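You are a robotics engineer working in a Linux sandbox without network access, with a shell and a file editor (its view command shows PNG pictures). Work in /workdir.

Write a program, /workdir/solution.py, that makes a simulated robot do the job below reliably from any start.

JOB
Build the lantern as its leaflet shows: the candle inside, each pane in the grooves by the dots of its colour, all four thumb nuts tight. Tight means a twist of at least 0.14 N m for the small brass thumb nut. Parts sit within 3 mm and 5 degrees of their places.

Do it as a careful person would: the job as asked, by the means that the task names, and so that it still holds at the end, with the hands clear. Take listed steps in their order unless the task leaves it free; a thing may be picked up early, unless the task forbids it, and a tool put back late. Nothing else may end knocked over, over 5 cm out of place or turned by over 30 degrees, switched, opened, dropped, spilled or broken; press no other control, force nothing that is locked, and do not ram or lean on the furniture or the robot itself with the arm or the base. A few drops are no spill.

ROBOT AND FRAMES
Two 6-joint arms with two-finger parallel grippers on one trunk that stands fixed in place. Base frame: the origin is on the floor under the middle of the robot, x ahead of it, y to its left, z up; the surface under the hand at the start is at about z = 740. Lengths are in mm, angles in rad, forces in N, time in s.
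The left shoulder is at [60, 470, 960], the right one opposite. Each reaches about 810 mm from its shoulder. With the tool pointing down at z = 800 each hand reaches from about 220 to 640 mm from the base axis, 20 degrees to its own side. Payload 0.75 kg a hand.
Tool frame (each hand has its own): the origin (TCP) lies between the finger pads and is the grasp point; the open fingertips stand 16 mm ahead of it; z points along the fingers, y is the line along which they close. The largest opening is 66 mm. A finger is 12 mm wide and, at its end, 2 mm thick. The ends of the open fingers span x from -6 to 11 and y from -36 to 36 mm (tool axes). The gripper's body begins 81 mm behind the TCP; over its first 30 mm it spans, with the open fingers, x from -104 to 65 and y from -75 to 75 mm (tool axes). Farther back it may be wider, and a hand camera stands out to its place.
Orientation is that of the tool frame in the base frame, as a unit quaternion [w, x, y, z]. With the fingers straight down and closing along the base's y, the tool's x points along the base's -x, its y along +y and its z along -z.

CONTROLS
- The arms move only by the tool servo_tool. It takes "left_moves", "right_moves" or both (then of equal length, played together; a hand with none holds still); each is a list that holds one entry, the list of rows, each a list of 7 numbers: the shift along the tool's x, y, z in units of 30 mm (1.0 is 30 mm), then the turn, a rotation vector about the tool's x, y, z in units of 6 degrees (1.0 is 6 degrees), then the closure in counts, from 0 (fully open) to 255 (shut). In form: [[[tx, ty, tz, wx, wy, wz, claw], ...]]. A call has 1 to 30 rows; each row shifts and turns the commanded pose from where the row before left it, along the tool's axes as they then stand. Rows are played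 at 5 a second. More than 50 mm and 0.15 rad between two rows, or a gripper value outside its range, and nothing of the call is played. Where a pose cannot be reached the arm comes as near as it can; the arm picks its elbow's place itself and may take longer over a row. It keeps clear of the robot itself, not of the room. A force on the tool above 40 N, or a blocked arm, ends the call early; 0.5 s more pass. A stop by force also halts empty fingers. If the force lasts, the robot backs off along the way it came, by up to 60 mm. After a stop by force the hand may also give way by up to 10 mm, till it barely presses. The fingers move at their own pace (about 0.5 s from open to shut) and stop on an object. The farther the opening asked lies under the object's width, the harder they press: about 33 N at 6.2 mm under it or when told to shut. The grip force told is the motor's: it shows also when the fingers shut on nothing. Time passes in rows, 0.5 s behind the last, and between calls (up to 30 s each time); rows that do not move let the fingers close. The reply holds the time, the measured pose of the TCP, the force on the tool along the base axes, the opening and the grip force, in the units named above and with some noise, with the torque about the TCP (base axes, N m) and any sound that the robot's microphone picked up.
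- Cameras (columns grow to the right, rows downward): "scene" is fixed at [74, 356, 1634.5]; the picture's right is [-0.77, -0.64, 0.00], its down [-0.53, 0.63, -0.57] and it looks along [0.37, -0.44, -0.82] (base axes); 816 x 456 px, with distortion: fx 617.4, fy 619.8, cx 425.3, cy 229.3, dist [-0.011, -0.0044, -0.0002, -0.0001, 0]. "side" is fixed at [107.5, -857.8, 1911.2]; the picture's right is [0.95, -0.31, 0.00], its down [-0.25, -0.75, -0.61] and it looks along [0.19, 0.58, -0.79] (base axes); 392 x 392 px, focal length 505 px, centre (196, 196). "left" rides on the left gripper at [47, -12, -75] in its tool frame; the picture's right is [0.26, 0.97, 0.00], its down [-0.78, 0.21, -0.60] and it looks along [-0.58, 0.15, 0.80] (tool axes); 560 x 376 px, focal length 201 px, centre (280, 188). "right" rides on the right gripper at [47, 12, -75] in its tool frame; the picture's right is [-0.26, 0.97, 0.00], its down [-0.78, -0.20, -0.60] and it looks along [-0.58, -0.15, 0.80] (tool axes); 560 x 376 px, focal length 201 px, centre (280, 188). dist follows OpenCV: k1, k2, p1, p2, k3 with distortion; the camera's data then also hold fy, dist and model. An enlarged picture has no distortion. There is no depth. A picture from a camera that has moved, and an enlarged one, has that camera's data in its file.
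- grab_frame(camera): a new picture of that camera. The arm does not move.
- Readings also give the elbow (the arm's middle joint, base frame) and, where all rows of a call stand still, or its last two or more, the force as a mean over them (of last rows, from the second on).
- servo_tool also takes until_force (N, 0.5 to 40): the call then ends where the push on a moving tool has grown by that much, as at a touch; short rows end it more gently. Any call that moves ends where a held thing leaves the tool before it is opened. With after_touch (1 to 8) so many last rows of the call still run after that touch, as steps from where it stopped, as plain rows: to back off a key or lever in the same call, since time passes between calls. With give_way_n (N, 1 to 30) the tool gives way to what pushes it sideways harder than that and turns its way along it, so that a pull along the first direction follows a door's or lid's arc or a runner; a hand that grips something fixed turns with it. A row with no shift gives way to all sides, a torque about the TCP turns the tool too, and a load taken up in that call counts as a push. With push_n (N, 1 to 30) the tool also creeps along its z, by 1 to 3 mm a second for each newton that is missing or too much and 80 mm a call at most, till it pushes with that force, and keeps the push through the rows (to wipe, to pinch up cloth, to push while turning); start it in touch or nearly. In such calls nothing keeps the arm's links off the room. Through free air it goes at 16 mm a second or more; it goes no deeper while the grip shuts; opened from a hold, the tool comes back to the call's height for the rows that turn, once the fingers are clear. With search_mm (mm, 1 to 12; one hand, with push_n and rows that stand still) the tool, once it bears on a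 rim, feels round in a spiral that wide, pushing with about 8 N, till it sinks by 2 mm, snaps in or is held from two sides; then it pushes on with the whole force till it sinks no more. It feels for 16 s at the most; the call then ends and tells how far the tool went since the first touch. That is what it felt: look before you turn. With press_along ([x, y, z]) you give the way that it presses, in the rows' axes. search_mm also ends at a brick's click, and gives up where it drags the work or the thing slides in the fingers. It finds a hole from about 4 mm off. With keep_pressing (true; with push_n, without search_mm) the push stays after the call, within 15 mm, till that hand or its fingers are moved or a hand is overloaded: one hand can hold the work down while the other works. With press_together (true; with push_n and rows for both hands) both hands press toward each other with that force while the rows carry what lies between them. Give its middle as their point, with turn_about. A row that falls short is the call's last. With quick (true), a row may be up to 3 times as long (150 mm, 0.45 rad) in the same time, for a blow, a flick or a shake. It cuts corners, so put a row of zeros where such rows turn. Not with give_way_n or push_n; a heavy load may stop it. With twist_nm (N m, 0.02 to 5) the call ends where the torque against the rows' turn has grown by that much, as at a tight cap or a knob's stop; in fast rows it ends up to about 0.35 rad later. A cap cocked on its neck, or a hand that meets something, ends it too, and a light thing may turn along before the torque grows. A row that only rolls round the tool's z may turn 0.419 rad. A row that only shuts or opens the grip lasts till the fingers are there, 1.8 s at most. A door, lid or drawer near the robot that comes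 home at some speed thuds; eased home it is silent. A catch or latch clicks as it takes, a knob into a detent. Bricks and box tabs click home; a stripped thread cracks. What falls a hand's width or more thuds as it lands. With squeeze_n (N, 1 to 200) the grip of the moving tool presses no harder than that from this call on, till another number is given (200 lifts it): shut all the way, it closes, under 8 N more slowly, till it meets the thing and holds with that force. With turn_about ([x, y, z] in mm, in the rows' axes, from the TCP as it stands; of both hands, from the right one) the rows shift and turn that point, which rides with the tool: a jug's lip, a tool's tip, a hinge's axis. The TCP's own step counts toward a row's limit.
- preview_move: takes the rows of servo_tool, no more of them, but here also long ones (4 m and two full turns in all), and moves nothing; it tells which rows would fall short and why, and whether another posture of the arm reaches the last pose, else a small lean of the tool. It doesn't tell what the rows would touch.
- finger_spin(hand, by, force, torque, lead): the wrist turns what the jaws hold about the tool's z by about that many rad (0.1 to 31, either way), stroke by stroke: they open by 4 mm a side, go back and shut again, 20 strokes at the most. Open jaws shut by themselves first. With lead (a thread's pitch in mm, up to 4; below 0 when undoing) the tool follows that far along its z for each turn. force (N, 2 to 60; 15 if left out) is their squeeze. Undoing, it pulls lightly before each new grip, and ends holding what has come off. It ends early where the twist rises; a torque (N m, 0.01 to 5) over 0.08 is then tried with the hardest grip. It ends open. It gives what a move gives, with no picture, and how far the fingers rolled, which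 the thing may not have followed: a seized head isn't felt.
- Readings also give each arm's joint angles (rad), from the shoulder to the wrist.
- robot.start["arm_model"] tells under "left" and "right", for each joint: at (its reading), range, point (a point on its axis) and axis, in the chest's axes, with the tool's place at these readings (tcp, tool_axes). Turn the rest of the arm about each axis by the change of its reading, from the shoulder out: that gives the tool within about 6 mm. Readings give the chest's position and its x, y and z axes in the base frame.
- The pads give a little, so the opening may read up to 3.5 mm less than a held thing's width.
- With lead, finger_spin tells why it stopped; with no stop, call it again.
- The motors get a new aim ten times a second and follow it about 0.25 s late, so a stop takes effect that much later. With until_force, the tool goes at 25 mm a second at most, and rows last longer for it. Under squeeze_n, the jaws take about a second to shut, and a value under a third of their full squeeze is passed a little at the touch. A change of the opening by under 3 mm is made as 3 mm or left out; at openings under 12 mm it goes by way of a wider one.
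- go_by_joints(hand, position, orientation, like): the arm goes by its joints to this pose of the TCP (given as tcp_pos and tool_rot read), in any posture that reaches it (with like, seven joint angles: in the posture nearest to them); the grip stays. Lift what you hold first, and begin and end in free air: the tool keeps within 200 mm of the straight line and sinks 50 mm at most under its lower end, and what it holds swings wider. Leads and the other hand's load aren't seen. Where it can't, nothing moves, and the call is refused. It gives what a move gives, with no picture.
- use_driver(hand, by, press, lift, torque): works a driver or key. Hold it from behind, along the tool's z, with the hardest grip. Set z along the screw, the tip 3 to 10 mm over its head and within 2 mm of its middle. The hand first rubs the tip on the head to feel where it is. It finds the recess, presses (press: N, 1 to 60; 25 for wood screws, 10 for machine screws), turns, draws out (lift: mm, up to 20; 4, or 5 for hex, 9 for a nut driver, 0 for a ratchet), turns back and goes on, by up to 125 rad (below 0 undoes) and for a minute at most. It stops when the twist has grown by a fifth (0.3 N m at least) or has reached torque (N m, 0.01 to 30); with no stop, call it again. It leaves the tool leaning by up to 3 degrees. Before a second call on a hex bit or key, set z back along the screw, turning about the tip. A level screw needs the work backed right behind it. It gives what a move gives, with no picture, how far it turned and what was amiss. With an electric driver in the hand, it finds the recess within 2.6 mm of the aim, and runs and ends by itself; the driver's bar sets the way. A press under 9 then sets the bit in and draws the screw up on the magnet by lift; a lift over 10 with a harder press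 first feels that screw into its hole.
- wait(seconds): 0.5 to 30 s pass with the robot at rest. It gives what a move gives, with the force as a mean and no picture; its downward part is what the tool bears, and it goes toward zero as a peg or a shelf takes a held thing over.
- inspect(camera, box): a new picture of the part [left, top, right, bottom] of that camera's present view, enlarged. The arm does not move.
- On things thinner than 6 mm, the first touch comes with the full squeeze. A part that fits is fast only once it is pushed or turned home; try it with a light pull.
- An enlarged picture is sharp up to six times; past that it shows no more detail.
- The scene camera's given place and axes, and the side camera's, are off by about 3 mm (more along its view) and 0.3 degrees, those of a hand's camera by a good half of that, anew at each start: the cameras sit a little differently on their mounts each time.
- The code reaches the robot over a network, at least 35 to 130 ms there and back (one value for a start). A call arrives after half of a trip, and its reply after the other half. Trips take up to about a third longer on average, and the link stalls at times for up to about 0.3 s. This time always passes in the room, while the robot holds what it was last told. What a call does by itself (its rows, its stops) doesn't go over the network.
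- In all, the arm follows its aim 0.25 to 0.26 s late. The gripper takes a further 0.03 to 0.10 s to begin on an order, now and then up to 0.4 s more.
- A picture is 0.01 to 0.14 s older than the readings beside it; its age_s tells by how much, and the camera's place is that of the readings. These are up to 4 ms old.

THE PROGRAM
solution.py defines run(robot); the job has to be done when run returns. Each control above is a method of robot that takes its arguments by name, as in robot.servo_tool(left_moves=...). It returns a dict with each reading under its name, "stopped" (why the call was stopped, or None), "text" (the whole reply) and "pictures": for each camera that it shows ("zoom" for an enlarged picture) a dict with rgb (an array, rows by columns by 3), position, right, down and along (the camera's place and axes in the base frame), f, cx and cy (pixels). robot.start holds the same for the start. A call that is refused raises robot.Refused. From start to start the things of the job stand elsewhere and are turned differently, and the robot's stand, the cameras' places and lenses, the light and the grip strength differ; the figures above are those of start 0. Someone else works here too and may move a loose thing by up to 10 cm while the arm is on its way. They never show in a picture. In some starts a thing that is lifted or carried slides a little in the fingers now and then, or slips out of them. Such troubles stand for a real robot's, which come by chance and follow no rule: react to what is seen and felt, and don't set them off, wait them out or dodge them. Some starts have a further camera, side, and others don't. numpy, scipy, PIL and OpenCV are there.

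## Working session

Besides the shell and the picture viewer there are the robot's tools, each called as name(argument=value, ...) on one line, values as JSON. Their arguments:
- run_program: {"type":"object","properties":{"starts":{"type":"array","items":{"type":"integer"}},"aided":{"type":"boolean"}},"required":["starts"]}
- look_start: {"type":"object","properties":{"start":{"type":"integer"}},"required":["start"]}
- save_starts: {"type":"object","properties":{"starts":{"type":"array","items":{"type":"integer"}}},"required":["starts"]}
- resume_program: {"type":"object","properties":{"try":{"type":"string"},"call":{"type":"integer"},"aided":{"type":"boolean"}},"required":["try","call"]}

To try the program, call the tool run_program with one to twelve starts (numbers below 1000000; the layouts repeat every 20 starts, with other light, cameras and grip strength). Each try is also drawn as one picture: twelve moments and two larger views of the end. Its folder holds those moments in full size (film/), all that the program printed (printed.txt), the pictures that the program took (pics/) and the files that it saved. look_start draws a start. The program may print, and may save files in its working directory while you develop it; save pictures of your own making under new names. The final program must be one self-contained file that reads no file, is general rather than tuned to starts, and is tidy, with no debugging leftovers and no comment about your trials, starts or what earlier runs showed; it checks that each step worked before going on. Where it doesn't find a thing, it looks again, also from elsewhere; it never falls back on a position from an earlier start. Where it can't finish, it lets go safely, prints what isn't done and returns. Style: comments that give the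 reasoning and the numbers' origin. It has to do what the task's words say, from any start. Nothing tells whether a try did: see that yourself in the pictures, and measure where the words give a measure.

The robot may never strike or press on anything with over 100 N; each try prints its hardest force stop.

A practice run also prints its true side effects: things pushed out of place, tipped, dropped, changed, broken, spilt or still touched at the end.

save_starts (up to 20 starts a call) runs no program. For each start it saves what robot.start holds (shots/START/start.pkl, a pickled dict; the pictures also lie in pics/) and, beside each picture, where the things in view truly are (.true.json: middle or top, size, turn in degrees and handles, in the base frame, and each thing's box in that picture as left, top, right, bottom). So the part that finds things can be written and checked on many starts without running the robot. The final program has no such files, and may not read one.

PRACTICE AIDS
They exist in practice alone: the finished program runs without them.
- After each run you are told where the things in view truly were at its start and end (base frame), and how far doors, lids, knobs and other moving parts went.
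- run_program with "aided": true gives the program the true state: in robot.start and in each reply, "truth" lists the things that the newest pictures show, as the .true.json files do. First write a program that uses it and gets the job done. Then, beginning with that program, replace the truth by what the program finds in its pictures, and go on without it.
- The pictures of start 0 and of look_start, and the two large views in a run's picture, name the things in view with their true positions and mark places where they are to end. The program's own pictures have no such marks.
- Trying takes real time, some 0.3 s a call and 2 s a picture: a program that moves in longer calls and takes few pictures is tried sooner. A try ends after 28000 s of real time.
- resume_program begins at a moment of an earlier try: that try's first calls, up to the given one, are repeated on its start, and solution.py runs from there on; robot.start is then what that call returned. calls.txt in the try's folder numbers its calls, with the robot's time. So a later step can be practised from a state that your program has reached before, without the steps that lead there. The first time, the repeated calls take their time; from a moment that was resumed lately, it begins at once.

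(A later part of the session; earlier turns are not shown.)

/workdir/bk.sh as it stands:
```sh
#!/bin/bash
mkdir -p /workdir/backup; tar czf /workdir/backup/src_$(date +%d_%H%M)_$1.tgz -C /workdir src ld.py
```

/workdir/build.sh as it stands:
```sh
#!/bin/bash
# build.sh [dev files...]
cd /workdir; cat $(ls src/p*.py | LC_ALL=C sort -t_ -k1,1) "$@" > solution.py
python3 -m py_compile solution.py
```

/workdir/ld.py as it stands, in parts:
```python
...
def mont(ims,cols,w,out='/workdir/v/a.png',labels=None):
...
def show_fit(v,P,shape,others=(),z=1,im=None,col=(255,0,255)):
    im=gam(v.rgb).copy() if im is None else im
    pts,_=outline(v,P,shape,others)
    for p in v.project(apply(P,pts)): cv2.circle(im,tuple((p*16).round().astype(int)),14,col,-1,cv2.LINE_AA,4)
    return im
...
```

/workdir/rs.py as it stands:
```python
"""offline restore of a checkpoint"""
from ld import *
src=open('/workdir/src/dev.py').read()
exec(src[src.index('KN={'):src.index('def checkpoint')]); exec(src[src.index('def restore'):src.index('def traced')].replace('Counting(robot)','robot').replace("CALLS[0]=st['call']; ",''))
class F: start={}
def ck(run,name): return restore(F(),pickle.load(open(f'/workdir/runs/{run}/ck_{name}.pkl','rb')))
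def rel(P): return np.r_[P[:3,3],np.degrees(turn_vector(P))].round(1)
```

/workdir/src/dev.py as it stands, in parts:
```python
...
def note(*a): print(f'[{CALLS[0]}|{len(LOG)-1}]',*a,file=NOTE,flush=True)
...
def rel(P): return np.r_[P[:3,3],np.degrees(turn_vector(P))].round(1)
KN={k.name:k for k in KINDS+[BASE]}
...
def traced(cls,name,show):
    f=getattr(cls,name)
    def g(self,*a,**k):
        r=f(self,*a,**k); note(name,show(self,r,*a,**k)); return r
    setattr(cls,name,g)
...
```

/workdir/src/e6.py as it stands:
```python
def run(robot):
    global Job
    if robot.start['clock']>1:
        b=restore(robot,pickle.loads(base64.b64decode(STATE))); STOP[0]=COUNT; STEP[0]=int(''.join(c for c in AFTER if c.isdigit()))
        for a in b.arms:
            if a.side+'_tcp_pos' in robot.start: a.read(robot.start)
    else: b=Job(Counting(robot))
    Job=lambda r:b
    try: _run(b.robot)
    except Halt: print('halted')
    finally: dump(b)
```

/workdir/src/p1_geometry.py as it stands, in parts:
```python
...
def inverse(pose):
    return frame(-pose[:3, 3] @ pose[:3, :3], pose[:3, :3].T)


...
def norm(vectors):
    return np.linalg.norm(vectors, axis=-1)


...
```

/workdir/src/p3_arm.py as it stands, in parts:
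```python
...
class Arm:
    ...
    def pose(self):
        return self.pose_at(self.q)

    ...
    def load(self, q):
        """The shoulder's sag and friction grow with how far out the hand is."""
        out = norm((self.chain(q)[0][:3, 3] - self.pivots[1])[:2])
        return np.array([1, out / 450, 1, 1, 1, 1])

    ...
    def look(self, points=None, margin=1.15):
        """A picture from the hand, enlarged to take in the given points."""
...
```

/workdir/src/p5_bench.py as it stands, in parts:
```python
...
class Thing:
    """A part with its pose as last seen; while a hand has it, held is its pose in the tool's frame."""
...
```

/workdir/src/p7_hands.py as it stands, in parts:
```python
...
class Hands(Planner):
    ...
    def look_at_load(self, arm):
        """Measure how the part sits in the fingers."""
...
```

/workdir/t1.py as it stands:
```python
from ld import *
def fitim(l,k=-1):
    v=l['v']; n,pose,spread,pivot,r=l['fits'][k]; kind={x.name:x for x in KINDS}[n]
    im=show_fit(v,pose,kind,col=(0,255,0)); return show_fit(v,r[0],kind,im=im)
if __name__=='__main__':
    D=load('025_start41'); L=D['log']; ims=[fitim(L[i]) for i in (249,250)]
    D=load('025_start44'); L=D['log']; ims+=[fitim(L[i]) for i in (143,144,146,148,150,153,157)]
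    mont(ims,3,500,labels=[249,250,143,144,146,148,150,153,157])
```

View /workdir/v/a.png

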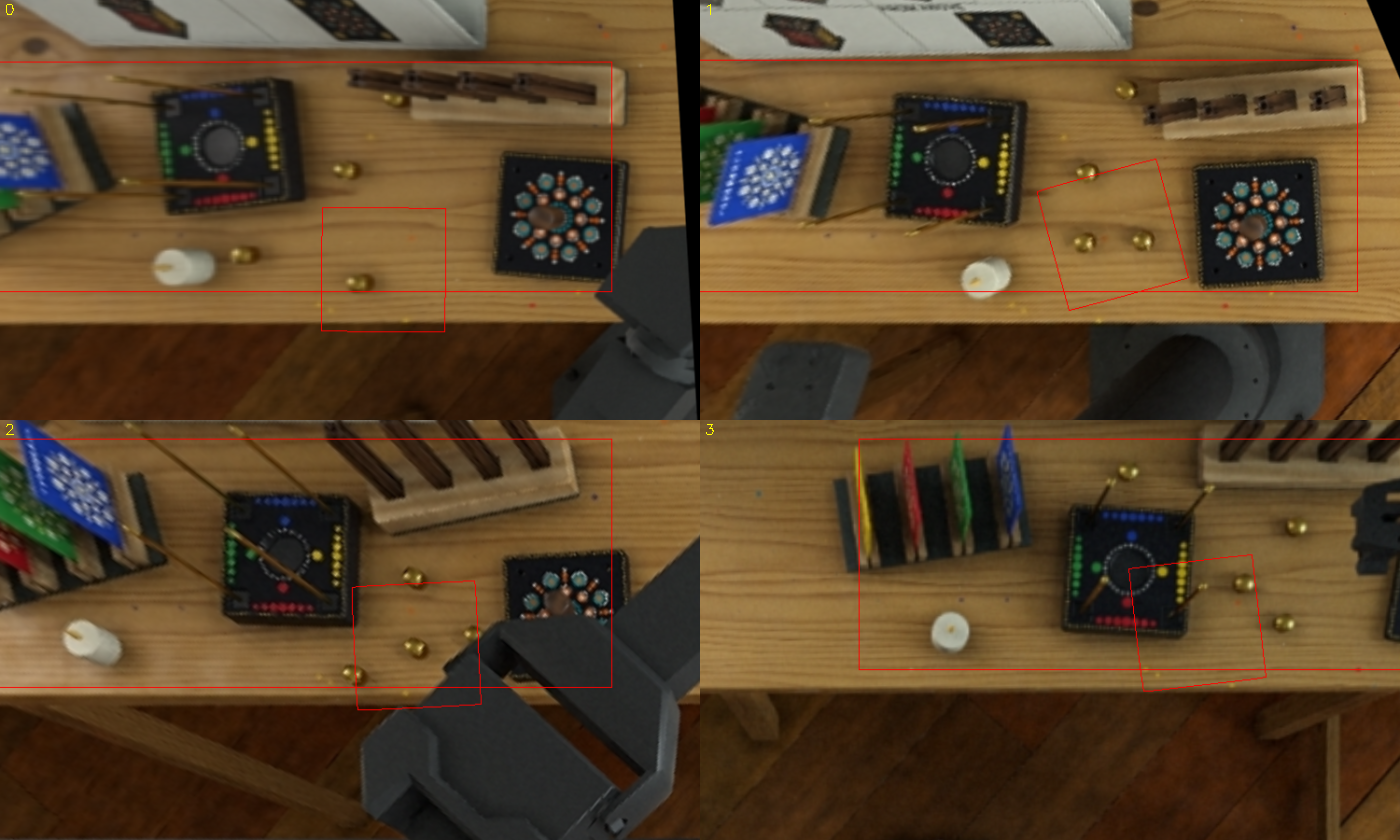

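```bash
cd /workdir && cat >> src/dev.py <<'E'
def ty(b):
    n=[t['yaw'] for t in b.robot.truth if 'nut' in t['name'] and t['centre'][2]>800 and norm(np.array(t['centre'][:2])-b.right.pose[:2,3])<40]
    r=[t['yaw'] for t in b.robot.truth if 'roof' in t['name']]
    return round((n[0]-r[0]+180)%360-180,1) if n and r else None
traced(Hands,'grip_nut_anew',lambda s,r,arm,nut:f'YAW {ty(s)}')
_tighten=Hands.tighten
def tighten_logged(s,arm,nut):
    r=_tighten(s,arm,nut)
    if s.robot.truth: arm.look(); note('final YAW',ty(s))
    return r
Hands.tighten=tighten_logged
E
./build.sh src/dev.py src/e6.py; grep -n "look_at_load" runs/027_start56/note.txt | grep -i pane | head -12; cat > t4.py <<'E'
from rs import *
D=load('027_start56')
class A: pass
ims=[]
for i in range(119,124):
    l=D['log'][i]; v=l['v']
    if 'fits' not in l and 'dots' not in l: continue
    name,guess=(l['fits'][0][:2]) if 'fits' in l else (None,None)
    print(i,l['tag'],name,[round(f[-1][1],2) for f in l.get('fits',[])],[d[-1][1] for d in l.get('dots',[])])
    if not name or 'pane' not in name: continue
    a=A(); a.side='left'; a.pose=v.tool; a.look=lambda *x:v; a.width=2; t=a.thing=Thing(KN[name],np.eye(4)); t.held=inverse(v.tool)@guess; h0=t.held
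    try: Hands.look_at_load(None,a); print('  ',rel(inverse(h0)@t.held))
    except Trouble as e: print('  ',e)
    ims.append(show_fit(v,v.tool@t.held,t.kind.shape))
mont(ims,4,380)
E
python3 t4.py
```

```text
161:[346|120] look_at_load green pane at [-31.1   0.7  17.8] foot [48.5  0.1 65.9] lean [-58.8   0.8] w 1.7 [0.55, 0.52, 0.57]
163:[349|121] look_at_load green pane at [-20.2   0.7   7.9] foot [42.1  0.5 77. ] lean [-42.    0.2] w 1.7 [0.44, 0.44, 0.59]
167:[358|123] look_at_load green pane at [-24.    0.4  21.8] foot [40.7  1.4 88.6] lean [-44.1  -0.9] w 1.7 [0.55, 0.59, 0.62]
119 9green green pane [np.float64(1.0)] []
   [51.9  1.3  5.4  0.3 -2.5  0.2]Traceback (most recent call last):
  File "/workdir/t4.py", line 14, in <module>
    ims.append(show_fit(v,v.tool@t.held,t.kind.shape))
               ~~~~~~~~^^^^^^^^^^^^^^^^^^^^^^^^^^^^^^
  File "/workdir/ld.py", line 42, in show_fit
    pts,_=outline(v,P,shape,others)
          ~~~~~~~^^^^^^^^^^^^^^^^^^
  File "<string>", line 487, in outline
  File "<string>", line 52, in apply
ValueError: matmul: Input operand 1 has a mismatch in its core dimension 0, with gufunc signature (n?,k),(k,m?)->(n?,m?) (size 3 is different from 2)
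```

```bash
cd /workdir && grep -n "def fitim" -A8 t1.py; sed -i "s/for i in range(119,124)/for i in range(120,124)/; s/ims.append(show_fit(v,v.tool@t.held,t.kind.shape))/ims.append(draw(v,[apply(v.tool@t.held,np.array([(-42,0,0),(42,0,0),(42,0,103),(-42,0,103),(-42,0,0)]))]))/" t4.py; python3 t4.py
```

```text
2:def fitim(l,k=-1):
3-    v=l['v']; n,pose,spread,pivot,r=l['fits'][k]; kind={x.name:x for x in KINDS}[n]
4-    im=show_fit(v,pose,kind,col=(0,255,0)); return show_fit(v,r[0],kind,im=im)
5-if __name__=='__main__':
6-    D=load('025_start41'); L=D['log']; ims=[fitim(L[i]) for i in (249,250)]
7-    D=load('025_start44'); L=D['log']; ims+=[fitim(L[i]) for i in (143,144,146,148,150,153,157)]
8-    mont(ims,3,500,labels=[249,250,143,144,146,148,150,153,157])
120 9green green pane [np.float64(0.55), np.float64(0.52), np.float64(0.57)] []
   [-49.9  -0.4  -7.7  -0.2  45.1   0.7]
121 9green green pane [np.float64(0.44), np.float64(0.44), np.float64(0.59)] []
   [-63.3   0.3  -7.6   0.3  48.5   0.2]
122 10recover None [] [np.int64(110)]
123 11green green pane [np.float64(0.55), np.float64(0.59), np.float64(0.62)] []
   [ 8.8  1.4 -7.7  0.7  2.1  1.5]
```

View /workdir/v/a.png

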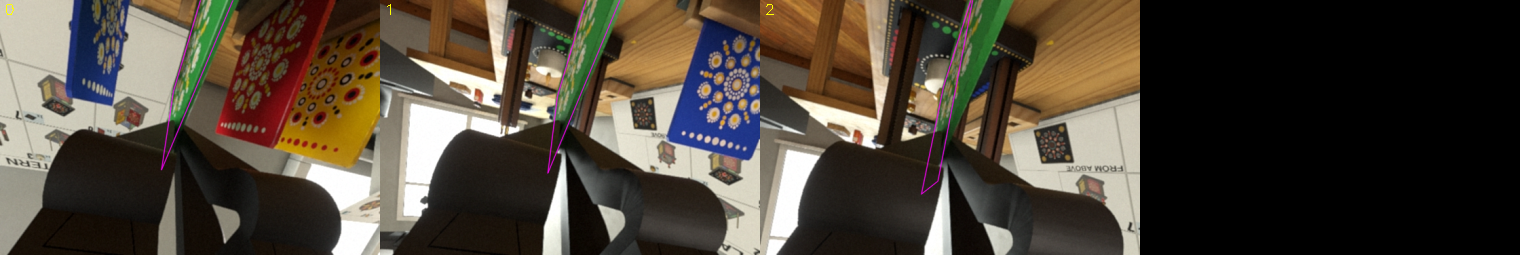

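```bash
cd /workdir && ./bk.sh ctx10_a >/dev/null
```

```text
(no output)
```

run_program(starts=[60,61,62,63,64,65,66,67,68,69,73,74], aided=true)

```text
start 60: the program ran to its end; ended at 2347 s after 1415 calls; force stops 0; side effects: none; picture: runs/036_start60/film.png
truly, at the start (base frame, mm): weighted lantern base middle [422.0, -77.0, 812.0], turned 125.0 degrees; grooved post middle [495.0, -287.0, 800.0], turned -90.0 degrees; grooved post middle [495.0, -339.0, 800.0], turned -90.0 degrees; grooved post middle [495.0, -391.0, 800.0], turned -90.0 degrees; grooved post middle [495.0, -443.0, 800.0], turned -90.0 degrees; red pane middle [471.0, 216.0, 798.0], turned -3.0 degrees; yellow pane middle [473.0, 266.0, 798.0], turned -3.0 degrees; blue pane middle [465.0, 116.0, 798.0], turned -3.0 degrees; green pane middle [468.0, 166.0, 798.0], turned -3.0 degrees; battery candle middle [365.0, 73.0, 761.0], turned 22.0 degrees; lantern roof middle [351.0, -434.0, 759.0], turned -38.0 degrees; small brass thumb nut middle [306.0, -205.0, 748.0], turned -162.0 degrees; small brass thumb nut middle [336.0, -309.0, 748.0], turned -97.0 degrees; small brass thumb nut middle [360.0, -208.0, 748.0], turned 38.0 degrees; small brass thumb nut middle [433.0, -312.0, 748.0], turned 133.0 degrees; post holder middle [495.0, -365.0, 753.0], turned -90.0 degrees
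truly, at the end (base frame, mm): weighted lantern base middle [369.0, -96.0, 812.0], turned 125.0 degrees; grooved post middle [358.0, -161.0, 812.0], turned -57.0 degrees; grooved post middle [304.0, -84.0, 812.0], turned -145.0 degrees; grooved post middle [435.0, -107.0, 812.0], turned -147.0 degrees; grooved post middle [381.0, -30.0, 812.0], turned -142.0 degrees; red pane middle [408.0, -68.0, 814.0], turned -55.0 degrees; yellow pane middle [342.0, -58.0, 814.0], turned 35.0 degrees; blue pane middle [331.0, -122.0, 814.0], turned 125.0 degrees; green pane middle [396.0, -134.0, 814.0], turned 35.0 degrees; battery candle middle [369.0, -95.0, 779.0], turned -32.0 degrees; lantern roof middle [369.0, -96.0, 885.0], turned 35.0 degrees; small brass thumb nut middle [358.0, -161.0, 884.0], turned -112.0 degrees; small brass thumb nut middle [381.0, -30.0, 884.0], turned -159.0 degrees; small brass thumb nut middle [435.0, -107.0, 884.0], turned 101.0 degrees; small brass thumb nut middle [304.0, -84.0, 884.0], turned -150.0 degrees; pane holder middle [469.0, 191.0, 753.0], turned -93.0 degrees
A nut was twisted with 0.12 N m, and has settled to an estimated 0.18 N m.
A nut was twisted with 0.14 N m, and has settled to an estimated 0.18 N m.
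A nut was twisted with 0.12 N m, and has settled to an estimated 0.18 N m.
A nut was twisted with 0.10 N m, and has settled to an estimated 0.18 N m.
The lantern is built.

start 61: the program ran to its end; ended at 1679 s after 1041 calls; force stops 0; side effects: none; picture: runs/036_start61/film.png
truly, at the start (base frame, mm): weighted lantern base middle [375.0, -73.0, 812.0], turned 81.0 degrees; grooved post middle [496.0, -273.0, 800.0], turned -95.0 degrees; grooved post middle [492.0, -324.0, 800.0], turned -95.0 degrees; grooved post middle [488.0, -376.0, 800.0], turned -95.0 degrees; grooved post middle [483.0, -428.0, 800.0], turned -95.0 degrees; red pane middle [469.0, 151.0, 798.0], turned -11.0 degrees; yellow pane middle [479.0, 200.0, 798.0], turned -11.0 degrees; blue pane middle [449.0, 53.0, 798.0], turned -11.0 degrees; green pane middle [459.0, 102.0, 798.0], turned -11.0 degrees; battery candle middle [314.0, 123.0, 761.0], turned 143.0 degrees; lantern roof middle [361.0, -377.0, 759.0], turned -97.0 degrees; small brass thumb nut middle [458.0, -189.0, 748.0], turned 111.0 degrees; small brass thumb nut middle [291.0, -261.0, 748.0], turned -75.0 degrees; small brass thumb nut middle [316.0, -184.0, 748.0], turned 84.0 degrees; small brass thumb nut middle [368.0, -256.0, 748.0], turned 103.0 degrees; pane holder middle [464.0, 126.0, 753.0], turned -101.0 degrees
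truly, at the end (base frame, mm): weighted lantern base middle [345.0, -100.0, 812.0], turned 80.0 degrees; grooved post middle [290.0, -138.0, 812.0], turned -9.0 degrees; grooved post middle [383.0, -153.0, 812.0], turned -101.0 degrees; grooved post middle [306.0, -45.0, 812.0], turned -97.0 degrees; grooved post middle [399.0, -61.0, 812.0], turned -96.0 degrees; red pane middle [391.0, -107.0, 814.0], turned -100.0 degrees; yellow pane middle [352.0, -53.0, 814.0], turned -10.0 degrees; blue pane middle [298.0, -91.0, 814.0], turned 80.0 degrees; green pane middle [336.0, -145.0, 814.0], turned 170.0 degrees; battery candle middle [344.0, -99.0, 779.0], turned 43.0 degrees; lantern roof middle [344.0, -100.0, 885.0], turned -100.0 degrees; small brass thumb nut middle [290.0, -138.0, 884.0], turned -56.0 degrees; small brass thumb nut middle [306.0, -45.0, 884.0], turned -62.0 degrees; small brass thumb nut middle [399.0, -61.0, 884.0], turned -24.0 degrees; small brass thumb nut middle [383.0, -154.0, 884.0], turned 64.0 degrees; pane holder middle [464.0, 126.0, 753.0], turned -101.0 degrees
Trouble: the nut isn't at [ 319. -181.] any more
A nut was twisted with 0.19 N m, and has settled to an estimated 0.21 N m.
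A nut was twisted with 0.17 N m, and has settled to an estimated 0.18 N m.
A nut was twisted with 0.16 N m, and has settled to an estimated 0.19 N m.
A nut was twisted with 0.17 N m, and has settled to an estimated 0.20 N m.
The lantern is built.

start 62: the program ran to its end; ended at 1676 s after 1072 calls; force stops 0; side effects: none; picture: runs/036_start62/film.png
truly, at the start (base frame, mm): weighted lantern base middle [430.0, 69.0, 812.0], turned 100.0 degrees; grooved post middle [495.0, -137.0, 800.0], turned -90.0 degrees; grooved post middle [495.0, -189.0, 800.0], turned -90.0 degrees; grooved post middle [495.0, -241.0, 800.0], turned -90.0 degrees; grooved post middle [495.0, -293.0, 800.0], turned -90.0 degrees; red pane middle [469.0, 296.0, 798.0], turned 3.0 degrees; yellow pane middle [467.0, 346.0, 798.0], turned 3.0 degrees; blue pane middle [475.0, 196.0, 798.0], turned 3.0 degrees; green pane middle [472.0, 246.0, 798.0], turned 3.0 degrees; battery candle middle [328.0, 291.0, 761.0], turned 37.0 degrees; lantern roof middle [345.0, -354.0, 759.0], turned 29.0 degrees; small brass thumb nut middle [323.0, -27.0, 748.0], turned -149.0 degrees; small brass thumb nut middle [356.0, -124.0, 748.0], turned -133.0 degrees; small brass thumb nut middle [486.0, -61.0, 748.0], turned 91.0 degrees; small brass thumb nut middle [309.0, -119.0, 748.0], turned -40.0 degrees; pane holder middle [471.0, 271.0, 753.0], turned -87.0 degrees
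truly, at the end (base frame, mm): weighted lantern base middle [344.0, -86.0, 812.0], turned 104.0 degrees; grooved post middle [309.0, -143.0, 812.0], turned -78.0 degrees; grooved post middle [287.0, -51.0, 812.0], turned -76.0 degrees; grooved post middle [400.0, -121.0, 812.0], turned -170.0 degrees; grooved post middle [378.0, -29.0, 812.0], turned -163.0 degrees; red pane middle [390.0, -75.0, 814.0], turned -77.0 degrees; yellow pane middle [333.0, -40.0, 814.0], turned 13.0 degrees; blue pane middle [299.0, -97.0, 814.0], turned 104.0 degrees; green pane middle [355.0, -131.0, 814.0], turned -166.0 degrees; battery candle middle [343.0, -86.0, 779.0], turned 5.0 degrees; lantern roof middle [343.0, -86.0, 885.0], turned 14.0 degrees; small brass thumb nut middle [378.0, -29.0, 884.0], turned -77.0 degrees; small brass thumb nut middle [309.0, -143.0, 884.0], turned 145.0 degrees; small brass thumb nut middle [400.0, -121.0, 884.0], turned -1.0 degrees; pane holder middle [471.0, 271.0, 753.0], turned -87.0 degrees; leaflet middle [646.0, 96.0, 873.0], turned -90.0 degrees
A nut was twisted with 0.17 N m, and has settled to an estimated 0.19 N m.
A nut was twisted with 0.18 N m, and has settled to an estimated 0.19 N m.
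A nut was twisted with 0.19 N m, and has settled to an estimated 0.20 N m.
A nut was twisted with 0.18 N m, and has settled to an estimated 0.20 N m.
The lantern is built.

start 63: the program ran to its end; ended at 1789 s after 1110 calls; force stops 0; side effects: none; picture: runs/036_start63/film.png
truly, at the start (base frame, mm): weighted lantern base middle [451.0, 57.0, 812.0], turned -87.0 degrees; grooved post middle [495.0, -187.0, 800.0], turned -90.0 degrees; grooved post middle [495.0, -239.0, 800.0], turned -90.0 degrees; grooved post middle [495.0, -291.0, 800.0], turned -90.0 degrees; grooved post middle [495.0, -343.0, 800.0], turned -90.0 degrees; red pane middle [388.0, 306.0, 798.0], turned -5.0 degrees; yellow pane middle [393.0, 356.0, 798.0], turned -5.0 degrees; blue pane middle [379.0, 207.0, 798.0], turned -5.0 degrees; green pane middle [384.0, 256.0, 798.0], turned -5.0 degrees; battery candle middle [332.0, 139.0, 761.0], turned -103.0 degrees; lantern roof middle [361.0, -348.0, 759.0], turned -64.0 degrees; small brass thumb nut middle [320.0, -35.0, 748.0], turned -38.0 degrees; small brass thumb nut middle [375.0, -220.0, 748.0], turned 83.0 degrees; small brass thumb nut middle [508.0, -124.0, 748.0], turned -59.0 degrees; small brass thumb nut middle [387.0, -80.0, 748.0], turned 14.0 degrees; pane holder middle [386.0, 281.0, 753.0], turned -95.0 degrees
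truly, at the end (base frame, mm): weighted lantern base middle [352.0, -115.0, 812.0], turned -107.0 degrees; grooved post middle [294.0, -147.0, 812.0], turned -17.0 degrees; grooved post middle [383.0, -174.0, 812.0], turned -109.0 degrees; grooved post middle [321.0, -56.0, 812.0], turned -106.0 degrees; red pane middle [308.0, -101.0, 814.0], turned 73.0 degrees; yellow pane middle [338.0, -160.0, 814.0], turned 164.0 degrees; blue pane middle [397.0, -128.0, 814.0], turned -107.0 degrees; green pane middle [365.0, -70.0, 814.0], turned -17.0 degrees; battery candle middle [352.0, -115.0, 779.0], turned 83.0 degrees; lantern roof middle [351.0, -115.0, 885.0], turned -17.0 degrees; small brass thumb nut middle [410.0, -84.0, 884.0], turned -70.0 degrees; small brass thumb nut middle [383.0, -174.0, 884.0], turned 122.0 degrees; small brass thumb nut middle [293.0, -147.0, 884.0], turned 124.0 degrees; small brass thumb nut middle [321.0, -57.0, 884.0], turned 143.0 degrees; pane holder middle [386.0, 281.0, 753.0], turned -95.0 degrees; post holder middle [495.0, -265.0, 753.0], turned -90.0 degrees
A nut was twisted with 0.19 N m, and has settled to an estimated 0.20 N m.
A nut was twisted with 0.18 N m, and has settled to an estimated 0.19 N m.
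A nut was twisted with 0.19 N m, and has settled to an estimated 0.21 N m.
A nut was twisted with 0.17 N m, and has settled to an estimated 0.18 N m.
The lantern is built.

start 64: the program ran to its end; ended at 2470 s after 1505 calls; force stops 0; side effects: none; picture: runs/036_start64/film.png
truly, at the start (base frame, mm): weighted lantern base middle [493.0, 48.0, 812.0], turned -83.0 degrees; grooved post middle [550.0, -185.0, 800.0], turned -92.0 degrees; grooved post middle [549.0, -237.0, 800.0], turned -92.0 degrees; grooved post middle [547.0, -289.0, 800.0], turned -92.0 degrees; grooved post middle [546.0, -341.0, 800.0], turned -92.0 degrees; red pane middle [446.0, 316.0, 798.0], turned 24.0 degrees; yellow pane middle [426.0, 362.0, 798.0], turned 24.0 degrees; blue pane middle [487.0, 225.0, 798.0], turned 24.0 degrees; green pane middle [467.0, 271.0, 798.0], turned 24.0 degrees; battery candle middle [367.0, 95.0, 761.0], turned -20.0 degrees; lantern roof middle [417.0, -299.0, 759.0], turned -95.0 degrees; small brass thumb nut middle [468.0, -72.0, 748.0], turned -39.0 degrees; small brass thumb nut middle [348.0, -85.0, 748.0], turned 133.0 degrees; small brass thumb nut middle [378.0, 36.0, 748.0], turned -151.0 degrees; small brass thumb nut middle [545.0, -125.0, 748.0], turned 177.0 degrees; orange fabric paint middle [210.0, -770.0, 779.0], turned -90.0 degrees
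truly, at the end (base frame, mm): weighted lantern base middle [371.0, -112.0, 812.0], turned -117.0 degrees; grooved post middle [307.0, -132.0, 812.0], turned -27.0 degrees; grooved post middle [391.0, -175.0, 812.0], turned -117.0 degrees; grooved post middle [350.0, -49.0, 812.0], turned -117.0 degrees; grooved post middle [434.0, -92.0, 812.0], turned -116.0 degrees; red pane middle [329.0, -90.0, 814.0], turned 63.0 degrees; yellow pane middle [349.0, -153.0, 814.0], turned 153.0 degrees; blue pane middle [412.0, -133.0, 814.0], turned -117.0 degrees; green pane middle [392.0, -69.0, 814.0], turned -27.0 degrees; battery candle middle [370.0, -112.0, 779.0], turned 65.0 degrees; lantern roof middle [371.0, -112.0, 885.0], turned -117.0 degrees; small brass thumb nut middle [307.0, -133.0, 884.0], turned -75.0 degrees; small brass thumb nut middle [391.0, -176.0, 884.0], turned -32.0 degrees; small brass thumb nut middle [350.0, -49.0, 884.0], turned -102.0 degrees; small brass thumb nut middle [434.0, -92.0, 884.0], turned 112.0 degrees; large brass thumb nut middle [330.0, 555.0, 749.0], turned 90.0 degrees
Trouble: the fingers have rolled off the nut
A nut was twisted with 0.15 N m, and has settled to an estimated 0.18 N m.
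A nut was twisted with 0.15 N m, and has settled to an estimated 0.18 N m.
A nut was twisted with 0.13 N m, and has settled to an estimated 0.19 N m.
A nut was twisted with 0.15 N m, and has settled to an estimated 0.18 N m.
The lantern is built.

start 65: the program ran to its end; ended at 2166 s after 1356 calls; force stops 0; side effects: none; picture: runs/036_start65/film.png
truly, at the start (base frame, mm): weighted lantern base middle [456.0, -96.0, 812.0], turned 19.0 degrees; grooved post middle [532.0, -356.0, 800.0], turned -86.0 degrees; grooved post middle [536.0, -408.0, 800.0], turned -86.0 degrees; grooved post middle [540.0, -460.0, 800.0], turned -86.0 degrees; grooved post middle [544.0, -512.0, 800.0], turned -86.0 degrees; red pane middle [492.0, 174.0, 798.0], turned 12.0 degrees; yellow pane middle [481.0, 223.0, 798.0], turned 12.0 degrees; blue pane middle [513.0, 76.0, 798.0], turned 12.0 degrees; green pane middle [503.0, 125.0, 798.0], turned 12.0 degrees; battery candle middle [385.0, 40.0, 761.0], turned 106.0 degrees; lantern roof middle [397.0, -457.0, 759.0], turned -85.0 degrees; small brass thumb nut middle [368.0, -288.0, 748.0], turned -172.0 degrees; small brass thumb nut middle [525.0, -233.0, 748.0], turned 176.0 degrees; small brass thumb nut middle [478.0, -230.0, 748.0], turned 169.0 degrees; small brass thumb nut middle [569.0, -269.0, 748.0], turned 93.0 degrees; pane holder middle [497.0, 149.0, 753.0], turned -78.0 degrees
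truly, at the end (base frame, mm): weighted lantern base middle [393.0, -146.0, 812.0], turned -20.0 degrees; grooved post middle [420.0, -206.0, 812.0], turned -111.0 degrees; grooved post middle [453.0, -118.0, 812.0], turned -110.0 degrees; grooved post middle [366.0, -85.0, 812.0], turned 70.0 degrees; grooved post middle [332.0, -173.0, 812.0], turned -21.0 degrees; red pane middle [376.0, -189.0, 814.0], turned 160.0 degrees; yellow pane middle [437.0, -161.0, 814.0], turned -111.0 degrees; blue pane middle [409.0, -101.0, 814.0], turned -20.0 degrees; green pane middle [349.0, -130.0, 814.0], turned 69.0 degrees; battery candle middle [393.0, -145.0, 779.0], turned 108.0 degrees; lantern roof middle [393.0, -145.0, 885.0], turned -21.0 degrees; small brass thumb nut middle [453.0, -118.0, 884.0], turned -169.0 degrees; small brass thumb nut middle [332.0, -173.0, 884.0], turned -99.0 degrees; small brass thumb nut middle [365.0, -85.0, 884.0], turned -157.0 degrees; small brass thumb nut middle [421.0, -206.0, 884.0], turned -105.0 degrees; pane holder middle [497.0, 149.0, 753.0], turned -78.0 degrees
A nut was twisted with 0.12 N m, and has settled to an estimated 0.18 N m.
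A nut was twisted with 0.14 N m, and has settled to an estimated 0.18 N m.
A nut was twisted with 0.14 N m, and has settled to an estimated 0.18 N m.
Trouble: the nut doesn't show on its rod
Trouble: the nut doesn't show on its rod
A nut was twisted with 0.13 N m, and has settled to an estimated 0.18 N m.
The lantern is built.

start 66: the program ran to its end; ended at 1727 s after 1082 calls; force stops 0; side effects: none; picture: runs/036_start66/film.png
truly, at the start (base frame, mm): weighted lantern base middle [390.0, -27.0, 812.0], turned 52.0 degrees; grooved post middle [488.0, -239.0, 800.0], turned -89.0 degrees; grooved post middle [489.0, -291.0, 800.0], turned -89.0 degrees; grooved post middle [490.0, -343.0, 800.0], turned -89.0 degrees; grooved post middle [490.0, -395.0, 800.0], turned -89.0 degrees; red pane middle [459.0, 238.0, 798.0], turned -22.0 degrees; yellow pane middle [478.0, 284.0, 798.0], turned -22.0 degrees; blue pane middle [422.0, 145.0, 798.0], turned -22.0 degrees; green pane middle [441.0, 191.0, 798.0], turned -22.0 degrees; battery candle middle [321.0, 133.0, 761.0], turned 59.0 degrees; lantern roof middle [342.0, -427.0, 759.0], turned 103.0 degrees; small brass thumb nut middle [295.0, -170.0, 748.0], turned -29.0 degrees; small brass thumb nut middle [396.0, -227.0, 748.0], turned -52.0 degrees; small brass thumb nut middle [466.0, -179.0, 748.0], turned 19.0 degrees; small brass thumb nut middle [309.0, -295.0, 748.0], turned -93.0 degrees; post holder middle [489.0, -317.0, 753.0], turned -89.0 degrees
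truly, at the end (base frame, mm): weighted lantern base middle [358.0, -103.0, 812.0], turned 20.0 degrees; grooved post middle [330.0, -162.0, 812.0], turned -70.0 degrees; grooved post middle [298.0, -74.0, 812.0], turned -160.0 degrees; grooved post middle [418.0, -130.0, 812.0], turned -160.0 degrees; red pane middle [373.0, -146.0, 814.0], turned 20.0 degrees; yellow pane middle [402.0, -86.0, 814.0], turned -70.0 degrees; blue pane middle [342.0, -59.0, 814.0], turned 20.0 degrees; green pane middle [314.0, -117.0, 814.0], turned 110.0 degrees; battery candle middle [358.0, -102.0, 779.0], turned 11.0 degrees; lantern roof middle [358.0, -102.0, 885.0], turned 110.0 degrees; small brass thumb nut middle [330.0, -163.0, 884.0], turned -51.0 degrees; small brass thumb nut middle [298.0, -74.0, 884.0], turned 86.0 degrees; small brass thumb nut middle [418.0, -131.0, 884.0], turned 107.0 degrees; small brass thumb nut middle [387.0, -42.0, 884.0], turned 149.0 degrees; pane holder middle [450.0, 215.0, 753.0], turned -112.0 degrees; post holder middle [489.0, -317.0, 753.0], turned -89.0 degrees
Trouble: the nut isn't at [ 299. -169.] any more
A nut was twisted with 0.15 N m, and has settled to an estimated 0.18 N m.
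A nut was twisted with 0.16 N m, and has settled to an estimated 0.19 N m.
A nut was twisted with 0.17 N m, and has settled to an estimated 0.18 N m.
A nut was twisted with 0.16 N m, and has settled to an estimated 0.19 N m.
The lantern is built.

start 67: the program ran to its end; ended at 2725 s after 1596 calls; force stops 1, the hardest at 40 N; side effects: none; picture: runs/036_start67/film.png
truly, at the start (base frame, mm): weighted lantern base middle [477.0, -7.0, 812.0], turned -119.0 degrees; grooved post middle [532.0, -257.0, 800.0], turned -90.0 degrees; grooved post middle [532.0, -309.0, 800.0], turned -90.0 degrees; grooved post middle [532.0, -361.0, 800.0], turned -90.0 degrees; grooved post middle [532.0, -413.0, 800.0], turned -90.0 degrees; red pane middle [519.0, 230.0, 798.0], turned 0.0 degrees; yellow pane middle [519.0, 280.0, 798.0], turned 0.0 degrees; blue pane middle [519.0, 130.0, 798.0], turned 0.0 degrees; green pane middle [519.0, 180.0, 798.0], turned 0.0 degrees; battery candle middle [361.0, 187.0, 761.0], turned 63.0 degrees; lantern roof middle [404.0, -319.0, 759.0], turned -79.0 degrees; small brass thumb nut middle [434.0, -147.0, 748.0], turned 149.0 degrees; small brass thumb nut middle [350.0, -73.0, 748.0], turned -89.0 degrees; small brass thumb nut middle [484.0, -169.0, 748.0], turned -165.0 degrees; small brass thumb nut middle [542.0, -169.0, 748.0], turned 80.0 degrees; post holder middle [532.0, -335.0, 753.0], turned -90.0 degrees
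truly, at the end (base frame, mm): weighted lantern base middle [397.0, -149.0, 812.0], turned -84.0 degrees; grooved post middle [355.0, -200.0, 812.0], turned -84.0 degrees; grooved post middle [345.0, -107.0, 812.0], turned -173.0 degrees; grooved post middle [448.0, -190.0, 812.0], turned -174.0 degrees; grooved post middle [438.0, -97.0, 812.0], turned -171.0 degrees; red pane middle [350.0, -153.0, 814.0], turned 96.0 degrees; yellow pane middle [401.0, -195.0, 814.0], turned -174.0 degrees; blue pane middle [444.0, -143.0, 814.0], turned -84.0 degrees; green pane middle [391.0, -103.0, 814.0], turned 6.0 degrees; battery candle middle [397.0, -148.0, 779.0], turned 24.0 degrees; lantern roof middle [396.0, -149.0, 885.0], turned -84.0 degrees; small brass thumb nut middle [345.0, -107.0, 884.0], turned -18.0 degrees; small brass thumb nut middle [448.0, -191.0, 884.0], turned 166.0 degrees; small brass thumb nut middle [355.0, -200.0, 884.0], turned 68.0 degrees; small brass thumb nut middle [438.0, -97.0, 884.0], turned -39.0 degrees; pane holder middle [519.0, 205.0, 753.0], turned -90.0 degrees
A nut was twisted with 0.12 N m, and has settled to an estimated 0.18 N m.
Trouble: the right arm's move ended early: stopped in row 3 (right hand): the force on the tool passed its limit at 40 N (the readings are from after the stop); the commanded pose is now the measured one
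Trouble: the roof's dots don't show
Trouble: the roof's dots don't show
A nut was twisted with 0.11 N m, and has settled to an estimated 0.18 N m.
A nut was twisted with 0.14 N m, and has settled to an estimated 0.19 N m.
A nut was twisted with 0.11 N m, and has settled to an estimated 0.18 N m.
The lantern is built.

start 68: the program ran to its end; ended at 1893 s after 1128 calls; force stops 0; side effects: none; picture: runs/036_start68/film.png
truly, at the start (base frame, mm): weighted lantern base middle [484.0, 17.0, 812.0], turned -95.0 degrees; grooved post middle [537.0, -232.0, 800.0], turned -85.0 degrees; grooved post middle [541.0, -284.0, 800.0], turned -85.0 degrees; grooved post middle [545.0, -336.0, 800.0], turned -85.0 degrees; grooved post middle [550.0, -388.0, 800.0], turned -85.0 degrees; red pane middle [501.0, 271.0, 798.0], turned -16.0 degrees; yellow pane middle [515.0, 319.0, 798.0], turned -16.0 degrees; blue pane middle [472.0, 175.0, 798.0], turned -16.0 degrees; green pane middle [486.0, 223.0, 798.0], turned -16.0 degrees; battery candle middle [358.0, -15.0, 761.0], turned -57.0 degrees; lantern roof middle [414.0, -301.0, 759.0], turned -87.0 degrees; small brass thumb nut middle [393.0, -116.0, 748.0], turned -72.0 degrees; small brass thumb nut middle [395.0, -178.0, 748.0], turned 89.0 degrees; small brass thumb nut middle [467.0, -119.0, 748.0], turned -17.0 degrees; small brass thumb nut middle [555.0, -161.0, 748.0], turned 105.0 degrees; post holder middle [543.0, -310.0, 753.0], turned -85.0 degrees
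truly, at the end (base frame, mm): weighted lantern base middle [388.0, -149.0, 812.0], turned -83.0 degrees; grooved post middle [347.0, -201.0, 812.0], turned -84.0 degrees; grooved post middle [335.0, -108.0, 812.0], turned -172.0 degrees; grooved post middle [440.0, -190.0, 812.0], turned -173.0 degrees; grooved post middle [429.0, -97.0, 812.0], turned -170.0 degrees; red pane middle [342.0, -154.0, 814.0], turned 97.0 degrees; yellow pane middle [393.0, -196.0, 814.0], turned -173.0 degrees; blue pane middle [434.0, -144.0, 814.0], turned -83.0 degrees; green pane middle [382.0, -103.0, 814.0], turned 6.0 degrees; battery candle middle [387.0, -149.0, 779.0], turned -24.0 degrees; lantern roof middle [388.0, -149.0, 885.0], turned -83.0 degrees; small brass thumb nut middle [347.0, -202.0, 884.0], turned -36.0 degrees; small brass thumb nut middle [440.0, -190.0, 884.0], turned -8.0 degrees; small brass thumb nut middle [335.0, -109.0, 884.0], turned 82.0 degrees; small brass thumb nut middle [428.0, -97.0, 884.0], turned 39.0 degrees; large brass thumb nut middle [330.0, 555.0, 749.0], turned 90.0 degrees
A nut was twisted with 0.15 N m, and has settled to an estimated 0.18 N m.
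A nut was twisted with 0.24 N m, and has settled to an estimated 0.26 N m.
A nut was twisted with 0.23 N m, and has settled to an estimated 0.25 N m.
A nut was twisted with 0.16 N m, and has settled to an estimated 0.18 N m.
The lantern is built.

start 69: the program ran to its end; ended at 2475 s after 1495 calls; force stops 0; side effects: none; picture: runs/036_start69/film.png
truly, at the start (base frame, mm): weighted lantern base middle [455.0, -91.0, 812.0], turned -87.0 degrees; grooved post middle [482.0, -233.0, 800.0], turned -89.0 degrees; grooved post middle [484.0, -285.0, 800.0], turned -89.0 degrees; grooved post middle [485.0, -337.0, 800.0], turned -89.0 degrees; grooved post middle [486.0, -389.0, 800.0], turned -89.0 degrees; red pane middle [446.0, 273.0, 798.0], turned 18.0 degrees; yellow pane middle [431.0, 321.0, 798.0], turned 18.0 degrees; blue pane middle [477.0, 178.0, 798.0], turned 18.0 degrees; green pane middle [462.0, 226.0, 798.0], turned 18.0 degrees; battery candle middle [335.0, 25.0, 761.0], turned 75.0 degrees; lantern roof middle [354.0, -342.0, 759.0], turned -15.0 degrees; small brass thumb nut middle [397.0, 40.0, 748.0], turned 39.0 degrees; small brass thumb nut middle [337.0, -172.0, 748.0], turned 23.0 degrees; small brass thumb nut middle [353.0, -119.0, 748.0], turned -53.0 degrees; small brass thumb nut middle [426.0, -217.0, 748.0], turned -171.0 degrees; post holder middle [484.0, -311.0, 753.0], turned -89.0 degrees
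truly, at the end (base frame, mm): weighted lantern base middle [377.0, -94.0, 812.0], turned -50.0 degrees; grooved post middle [371.0, -160.0, 812.0], turned -50.0 degrees; grooved post middle [311.0, -88.0, 812.0], turned -139.0 degrees; grooved post middle [443.0, -100.0, 812.0], turned -141.0 degrees; red pane middle [341.0, -123.0, 814.0], turned 130.0 degrees; yellow pane middle [406.0, -130.0, 814.0], turned 40.0 degrees; blue pane middle [413.0, -63.0, 814.0], turned -51.0 degrees; green pane middle [347.0, -59.0, 814.0], turned 39.0 degrees; battery candle middle [377.0, -93.0, 779.0], turned -65.0 degrees; lantern roof middle [377.0, -94.0, 885.0], turned 40.0 degrees; small brass thumb nut middle [383.0, -28.0, 884.0], turned 13.0 degrees; small brass thumb nut middle [443.0, -101.0, 884.0], turned -31.0 degrees; small brass thumb nut middle [371.0, -160.0, 884.0], turned -121.0 degrees; small brass thumb nut middle [311.0, -88.0, 884.0], turned 179.0 degrees; large brass thumb nut middle [280.0, 505.0, 749.0], turned 90.0 degrees; red rosette middle [365.0, 505.0, 745.0], turned -90.0 degrees
Trouble: the right arm's move ended early: stopped in row 7 (right hand): the held thing left the tool; the commanded pose is now the measured one
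A nut was twisted with 0.13 N m, and has settled to an estimated 0.18 N m.
A nut was twisted with 0.11 N m, and has settled to an estimated 0.18 N m.
A nut was twisted with 0.13 N m, and has settled to an estimated 0.18 N m.
A nut was twisted with 0.14 N m, and has settled to an estimated 0.18 N m.
The lantern is built.

start 73: the program ran to its end; ended at 2954 s after 1825 calls; force stops 0; side effects: none; picture: runs/036_start73/film.png
truly, at the start (base frame, mm): weighted lantern base middle [451.0, 62.0, 812.0], turned 104.0 degrees; grooved post middle [511.0, -189.0, 800.0], turned -80.0 degrees; grooved post middle [520.0, -240.0, 800.0], turned -80.0 degrees; grooved post middle [529.0, -291.0, 800.0], turned -80.0 degrees; grooved post middle [539.0, -342.0, 800.0], turned -80.0 degrees; red pane middle [531.0, 317.0, 798.0], turned 0.0 degrees; yellow pane middle [531.0, 367.0, 798.0], turned 0.0 degrees; blue pane middle [532.0, 217.0, 798.0], turned 0.0 degrees; green pane middle [531.0, 267.0, 798.0], turned 0.0 degrees; battery candle middle [360.0, 189.0, 761.0], turned -51.0 degrees; lantern roof middle [390.0, -310.0, 759.0], turned -92.0 degrees; small brass thumb nut middle [341.0, -22.0, 748.0], turned -4.0 degrees; small brass thumb nut middle [398.0, -138.0, 748.0], turned 52.0 degrees; small brass thumb nut middle [440.0, -60.0, 748.0], turned 62.0 degrees; small brass thumb nut middle [554.0, -89.0, 748.0], turned 77.0 degrees; pane holder middle [531.0, 292.0, 753.0], turned -90.0 degrees
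truly, at the end (base frame, mm): weighted lantern base middle [385.0, -137.0, 812.0], turned 122.0 degrees; grooved post middle [371.0, -202.0, 812.0], turned -58.0 degrees; grooved post middle [319.0, -122.0, 812.0], turned -147.0 degrees; grooved post middle [450.0, -151.0, 812.0], turned -150.0 degrees; grooved post middle [399.0, -72.0, 812.0], turned -144.0 degrees; red pane middle [425.0, -112.0, 814.0], turned -58.0 degrees; yellow pane middle [360.0, -98.0, 814.0], turned 32.0 degrees; blue pane middle [346.0, -163.0, 814.0], turned 123.0 degrees; green pane middle [410.0, -176.0, 814.0], turned 33.0 degrees; battery candle middle [385.0, -137.0, 779.0], turned -64.0 degrees; lantern roof middle [385.0, -136.0, 885.0], turned -58.0 degrees; small brass thumb nut middle [370.0, -202.0, 884.0], turned 93.0 degrees; small brass thumb nut middle [450.0, -151.0, 884.0], turned 17.0 degrees; small brass thumb nut middle [320.0, -122.0, 884.0], turned 25.0 degrees; small brass thumb nut middle [399.0, -72.0, 884.0], turned -166.0 degrees; large brass thumb nut middle [330.0, 605.0, 749.0], turned 90.0 degrees
A nut was twisted with 0.14 N m, and has settled to an estimated 0.18 N m.
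A nut was twisted with 0.04 N m, and has settled to an estimated 0.07 N m.
Trouble: a nut isn't tight
A nut was twisted with 0.13 N m, and has settled to an estimated 0.19 N m.
Trouble: the roof's dots don't show
A nut was twisted with 0.15 N m, and has settled to an estimated 0.19 N m.
A nut was twisted with 0.13 N m, and has settled to an estimated 0.18 N m.
The lantern is built.

start 74: the program ran to its end; ended at 2276 s after 1344 calls; force stops 0; side effects: none; picture: runs/036_start74/film.png
truly, at the start (base frame, mm): weighted lantern base middle [494.0, -14.0, 812.0], turned -92.0 degrees; grooved post middle [559.0, -132.0, 800.0], turned -78.0 degrees; grooved post middle [570.0, -183.0, 800.0], turned -78.0 degrees; grooved post middle [580.0, -234.0, 800.0], turned -78.0 degrees; grooved post middle [591.0, -285.0, 800.0], turned -78.0 degrees; red pane middle [512.0, 261.0, 798.0], turned 15.0 degrees; yellow pane middle [499.0, 309.0, 798.0], turned 15.0 degrees; blue pane middle [538.0, 164.0, 798.0], turned 15.0 degrees; green pane middle [525.0, 213.0, 798.0], turned 15.0 degrees; battery candle middle [406.0, 197.0, 761.0], turned 76.0 degrees; lantern roof middle [437.0, -306.0, 759.0], turned 3.0 degrees; small brass thumb nut middle [374.0, -78.0, 748.0], turned -35.0 degrees; small brass thumb nut middle [402.0, -144.0, 748.0], turned -97.0 degrees; small brass thumb nut middle [477.0, -142.0, 748.0], turned -134.0 degrees; small brass thumb nut middle [414.0, -208.0, 748.0], turned 72.0 degrees; post holder middle [575.0, -209.0, 753.0], turned -78.0 degrees
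truly, at the end (base frame, mm): weighted lantern base middle [388.0, -145.0, 812.0], turned -67.0 degrees; grooved post middle [364.0, -207.0, 812.0], turned -67.0 degrees; grooved post middle [326.0, -120.0, 812.0], turned -157.0 degrees; grooved post middle [450.0, -169.0, 812.0], turned -156.0 degrees; grooved post middle [413.0, -83.0, 812.0], turned -154.0 degrees; red pane middle [346.0, -164.0, 814.0], turned 113.0 degrees; yellow pane middle [407.0, -188.0, 814.0], turned 23.0 degrees; blue pane middle [432.0, -126.0, 814.0], turned -67.0 degrees; green pane middle [370.0, -102.0, 814.0], turned 23.0 degrees; battery candle middle [388.0, -144.0, 779.0], turned -33.0 degrees; lantern roof middle [388.0, -145.0, 885.0], turned 23.0 degrees; small brass thumb nut middle [363.0, -207.0, 884.0], turned 15.0 degrees; small brass thumb nut middle [450.0, -170.0, 884.0], turned 97.0 degrees; small brass thumb nut middle [413.0, -83.0, 884.0], turned -178.0 degrees; small brass thumb nut middle [326.0, -120.0, 884.0], turned 114.0 degrees; large brass thumb nut middle [380.0, 555.0, 749.0], turned 90.0 degrees
A nut was twisted with 0.14 N m, and has settled to an estimated 0.19 N m.
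A nut was twisted with 0.17 N m, and has settled to an estimated 0.18 N m.
A nut was twisted with 0.13 N m, and has settled to an estimated 0.19 N m.
A nut was twisted with 0.16 N m, and has settled to an estimated 0.19 N m.
The lantern is built.
```

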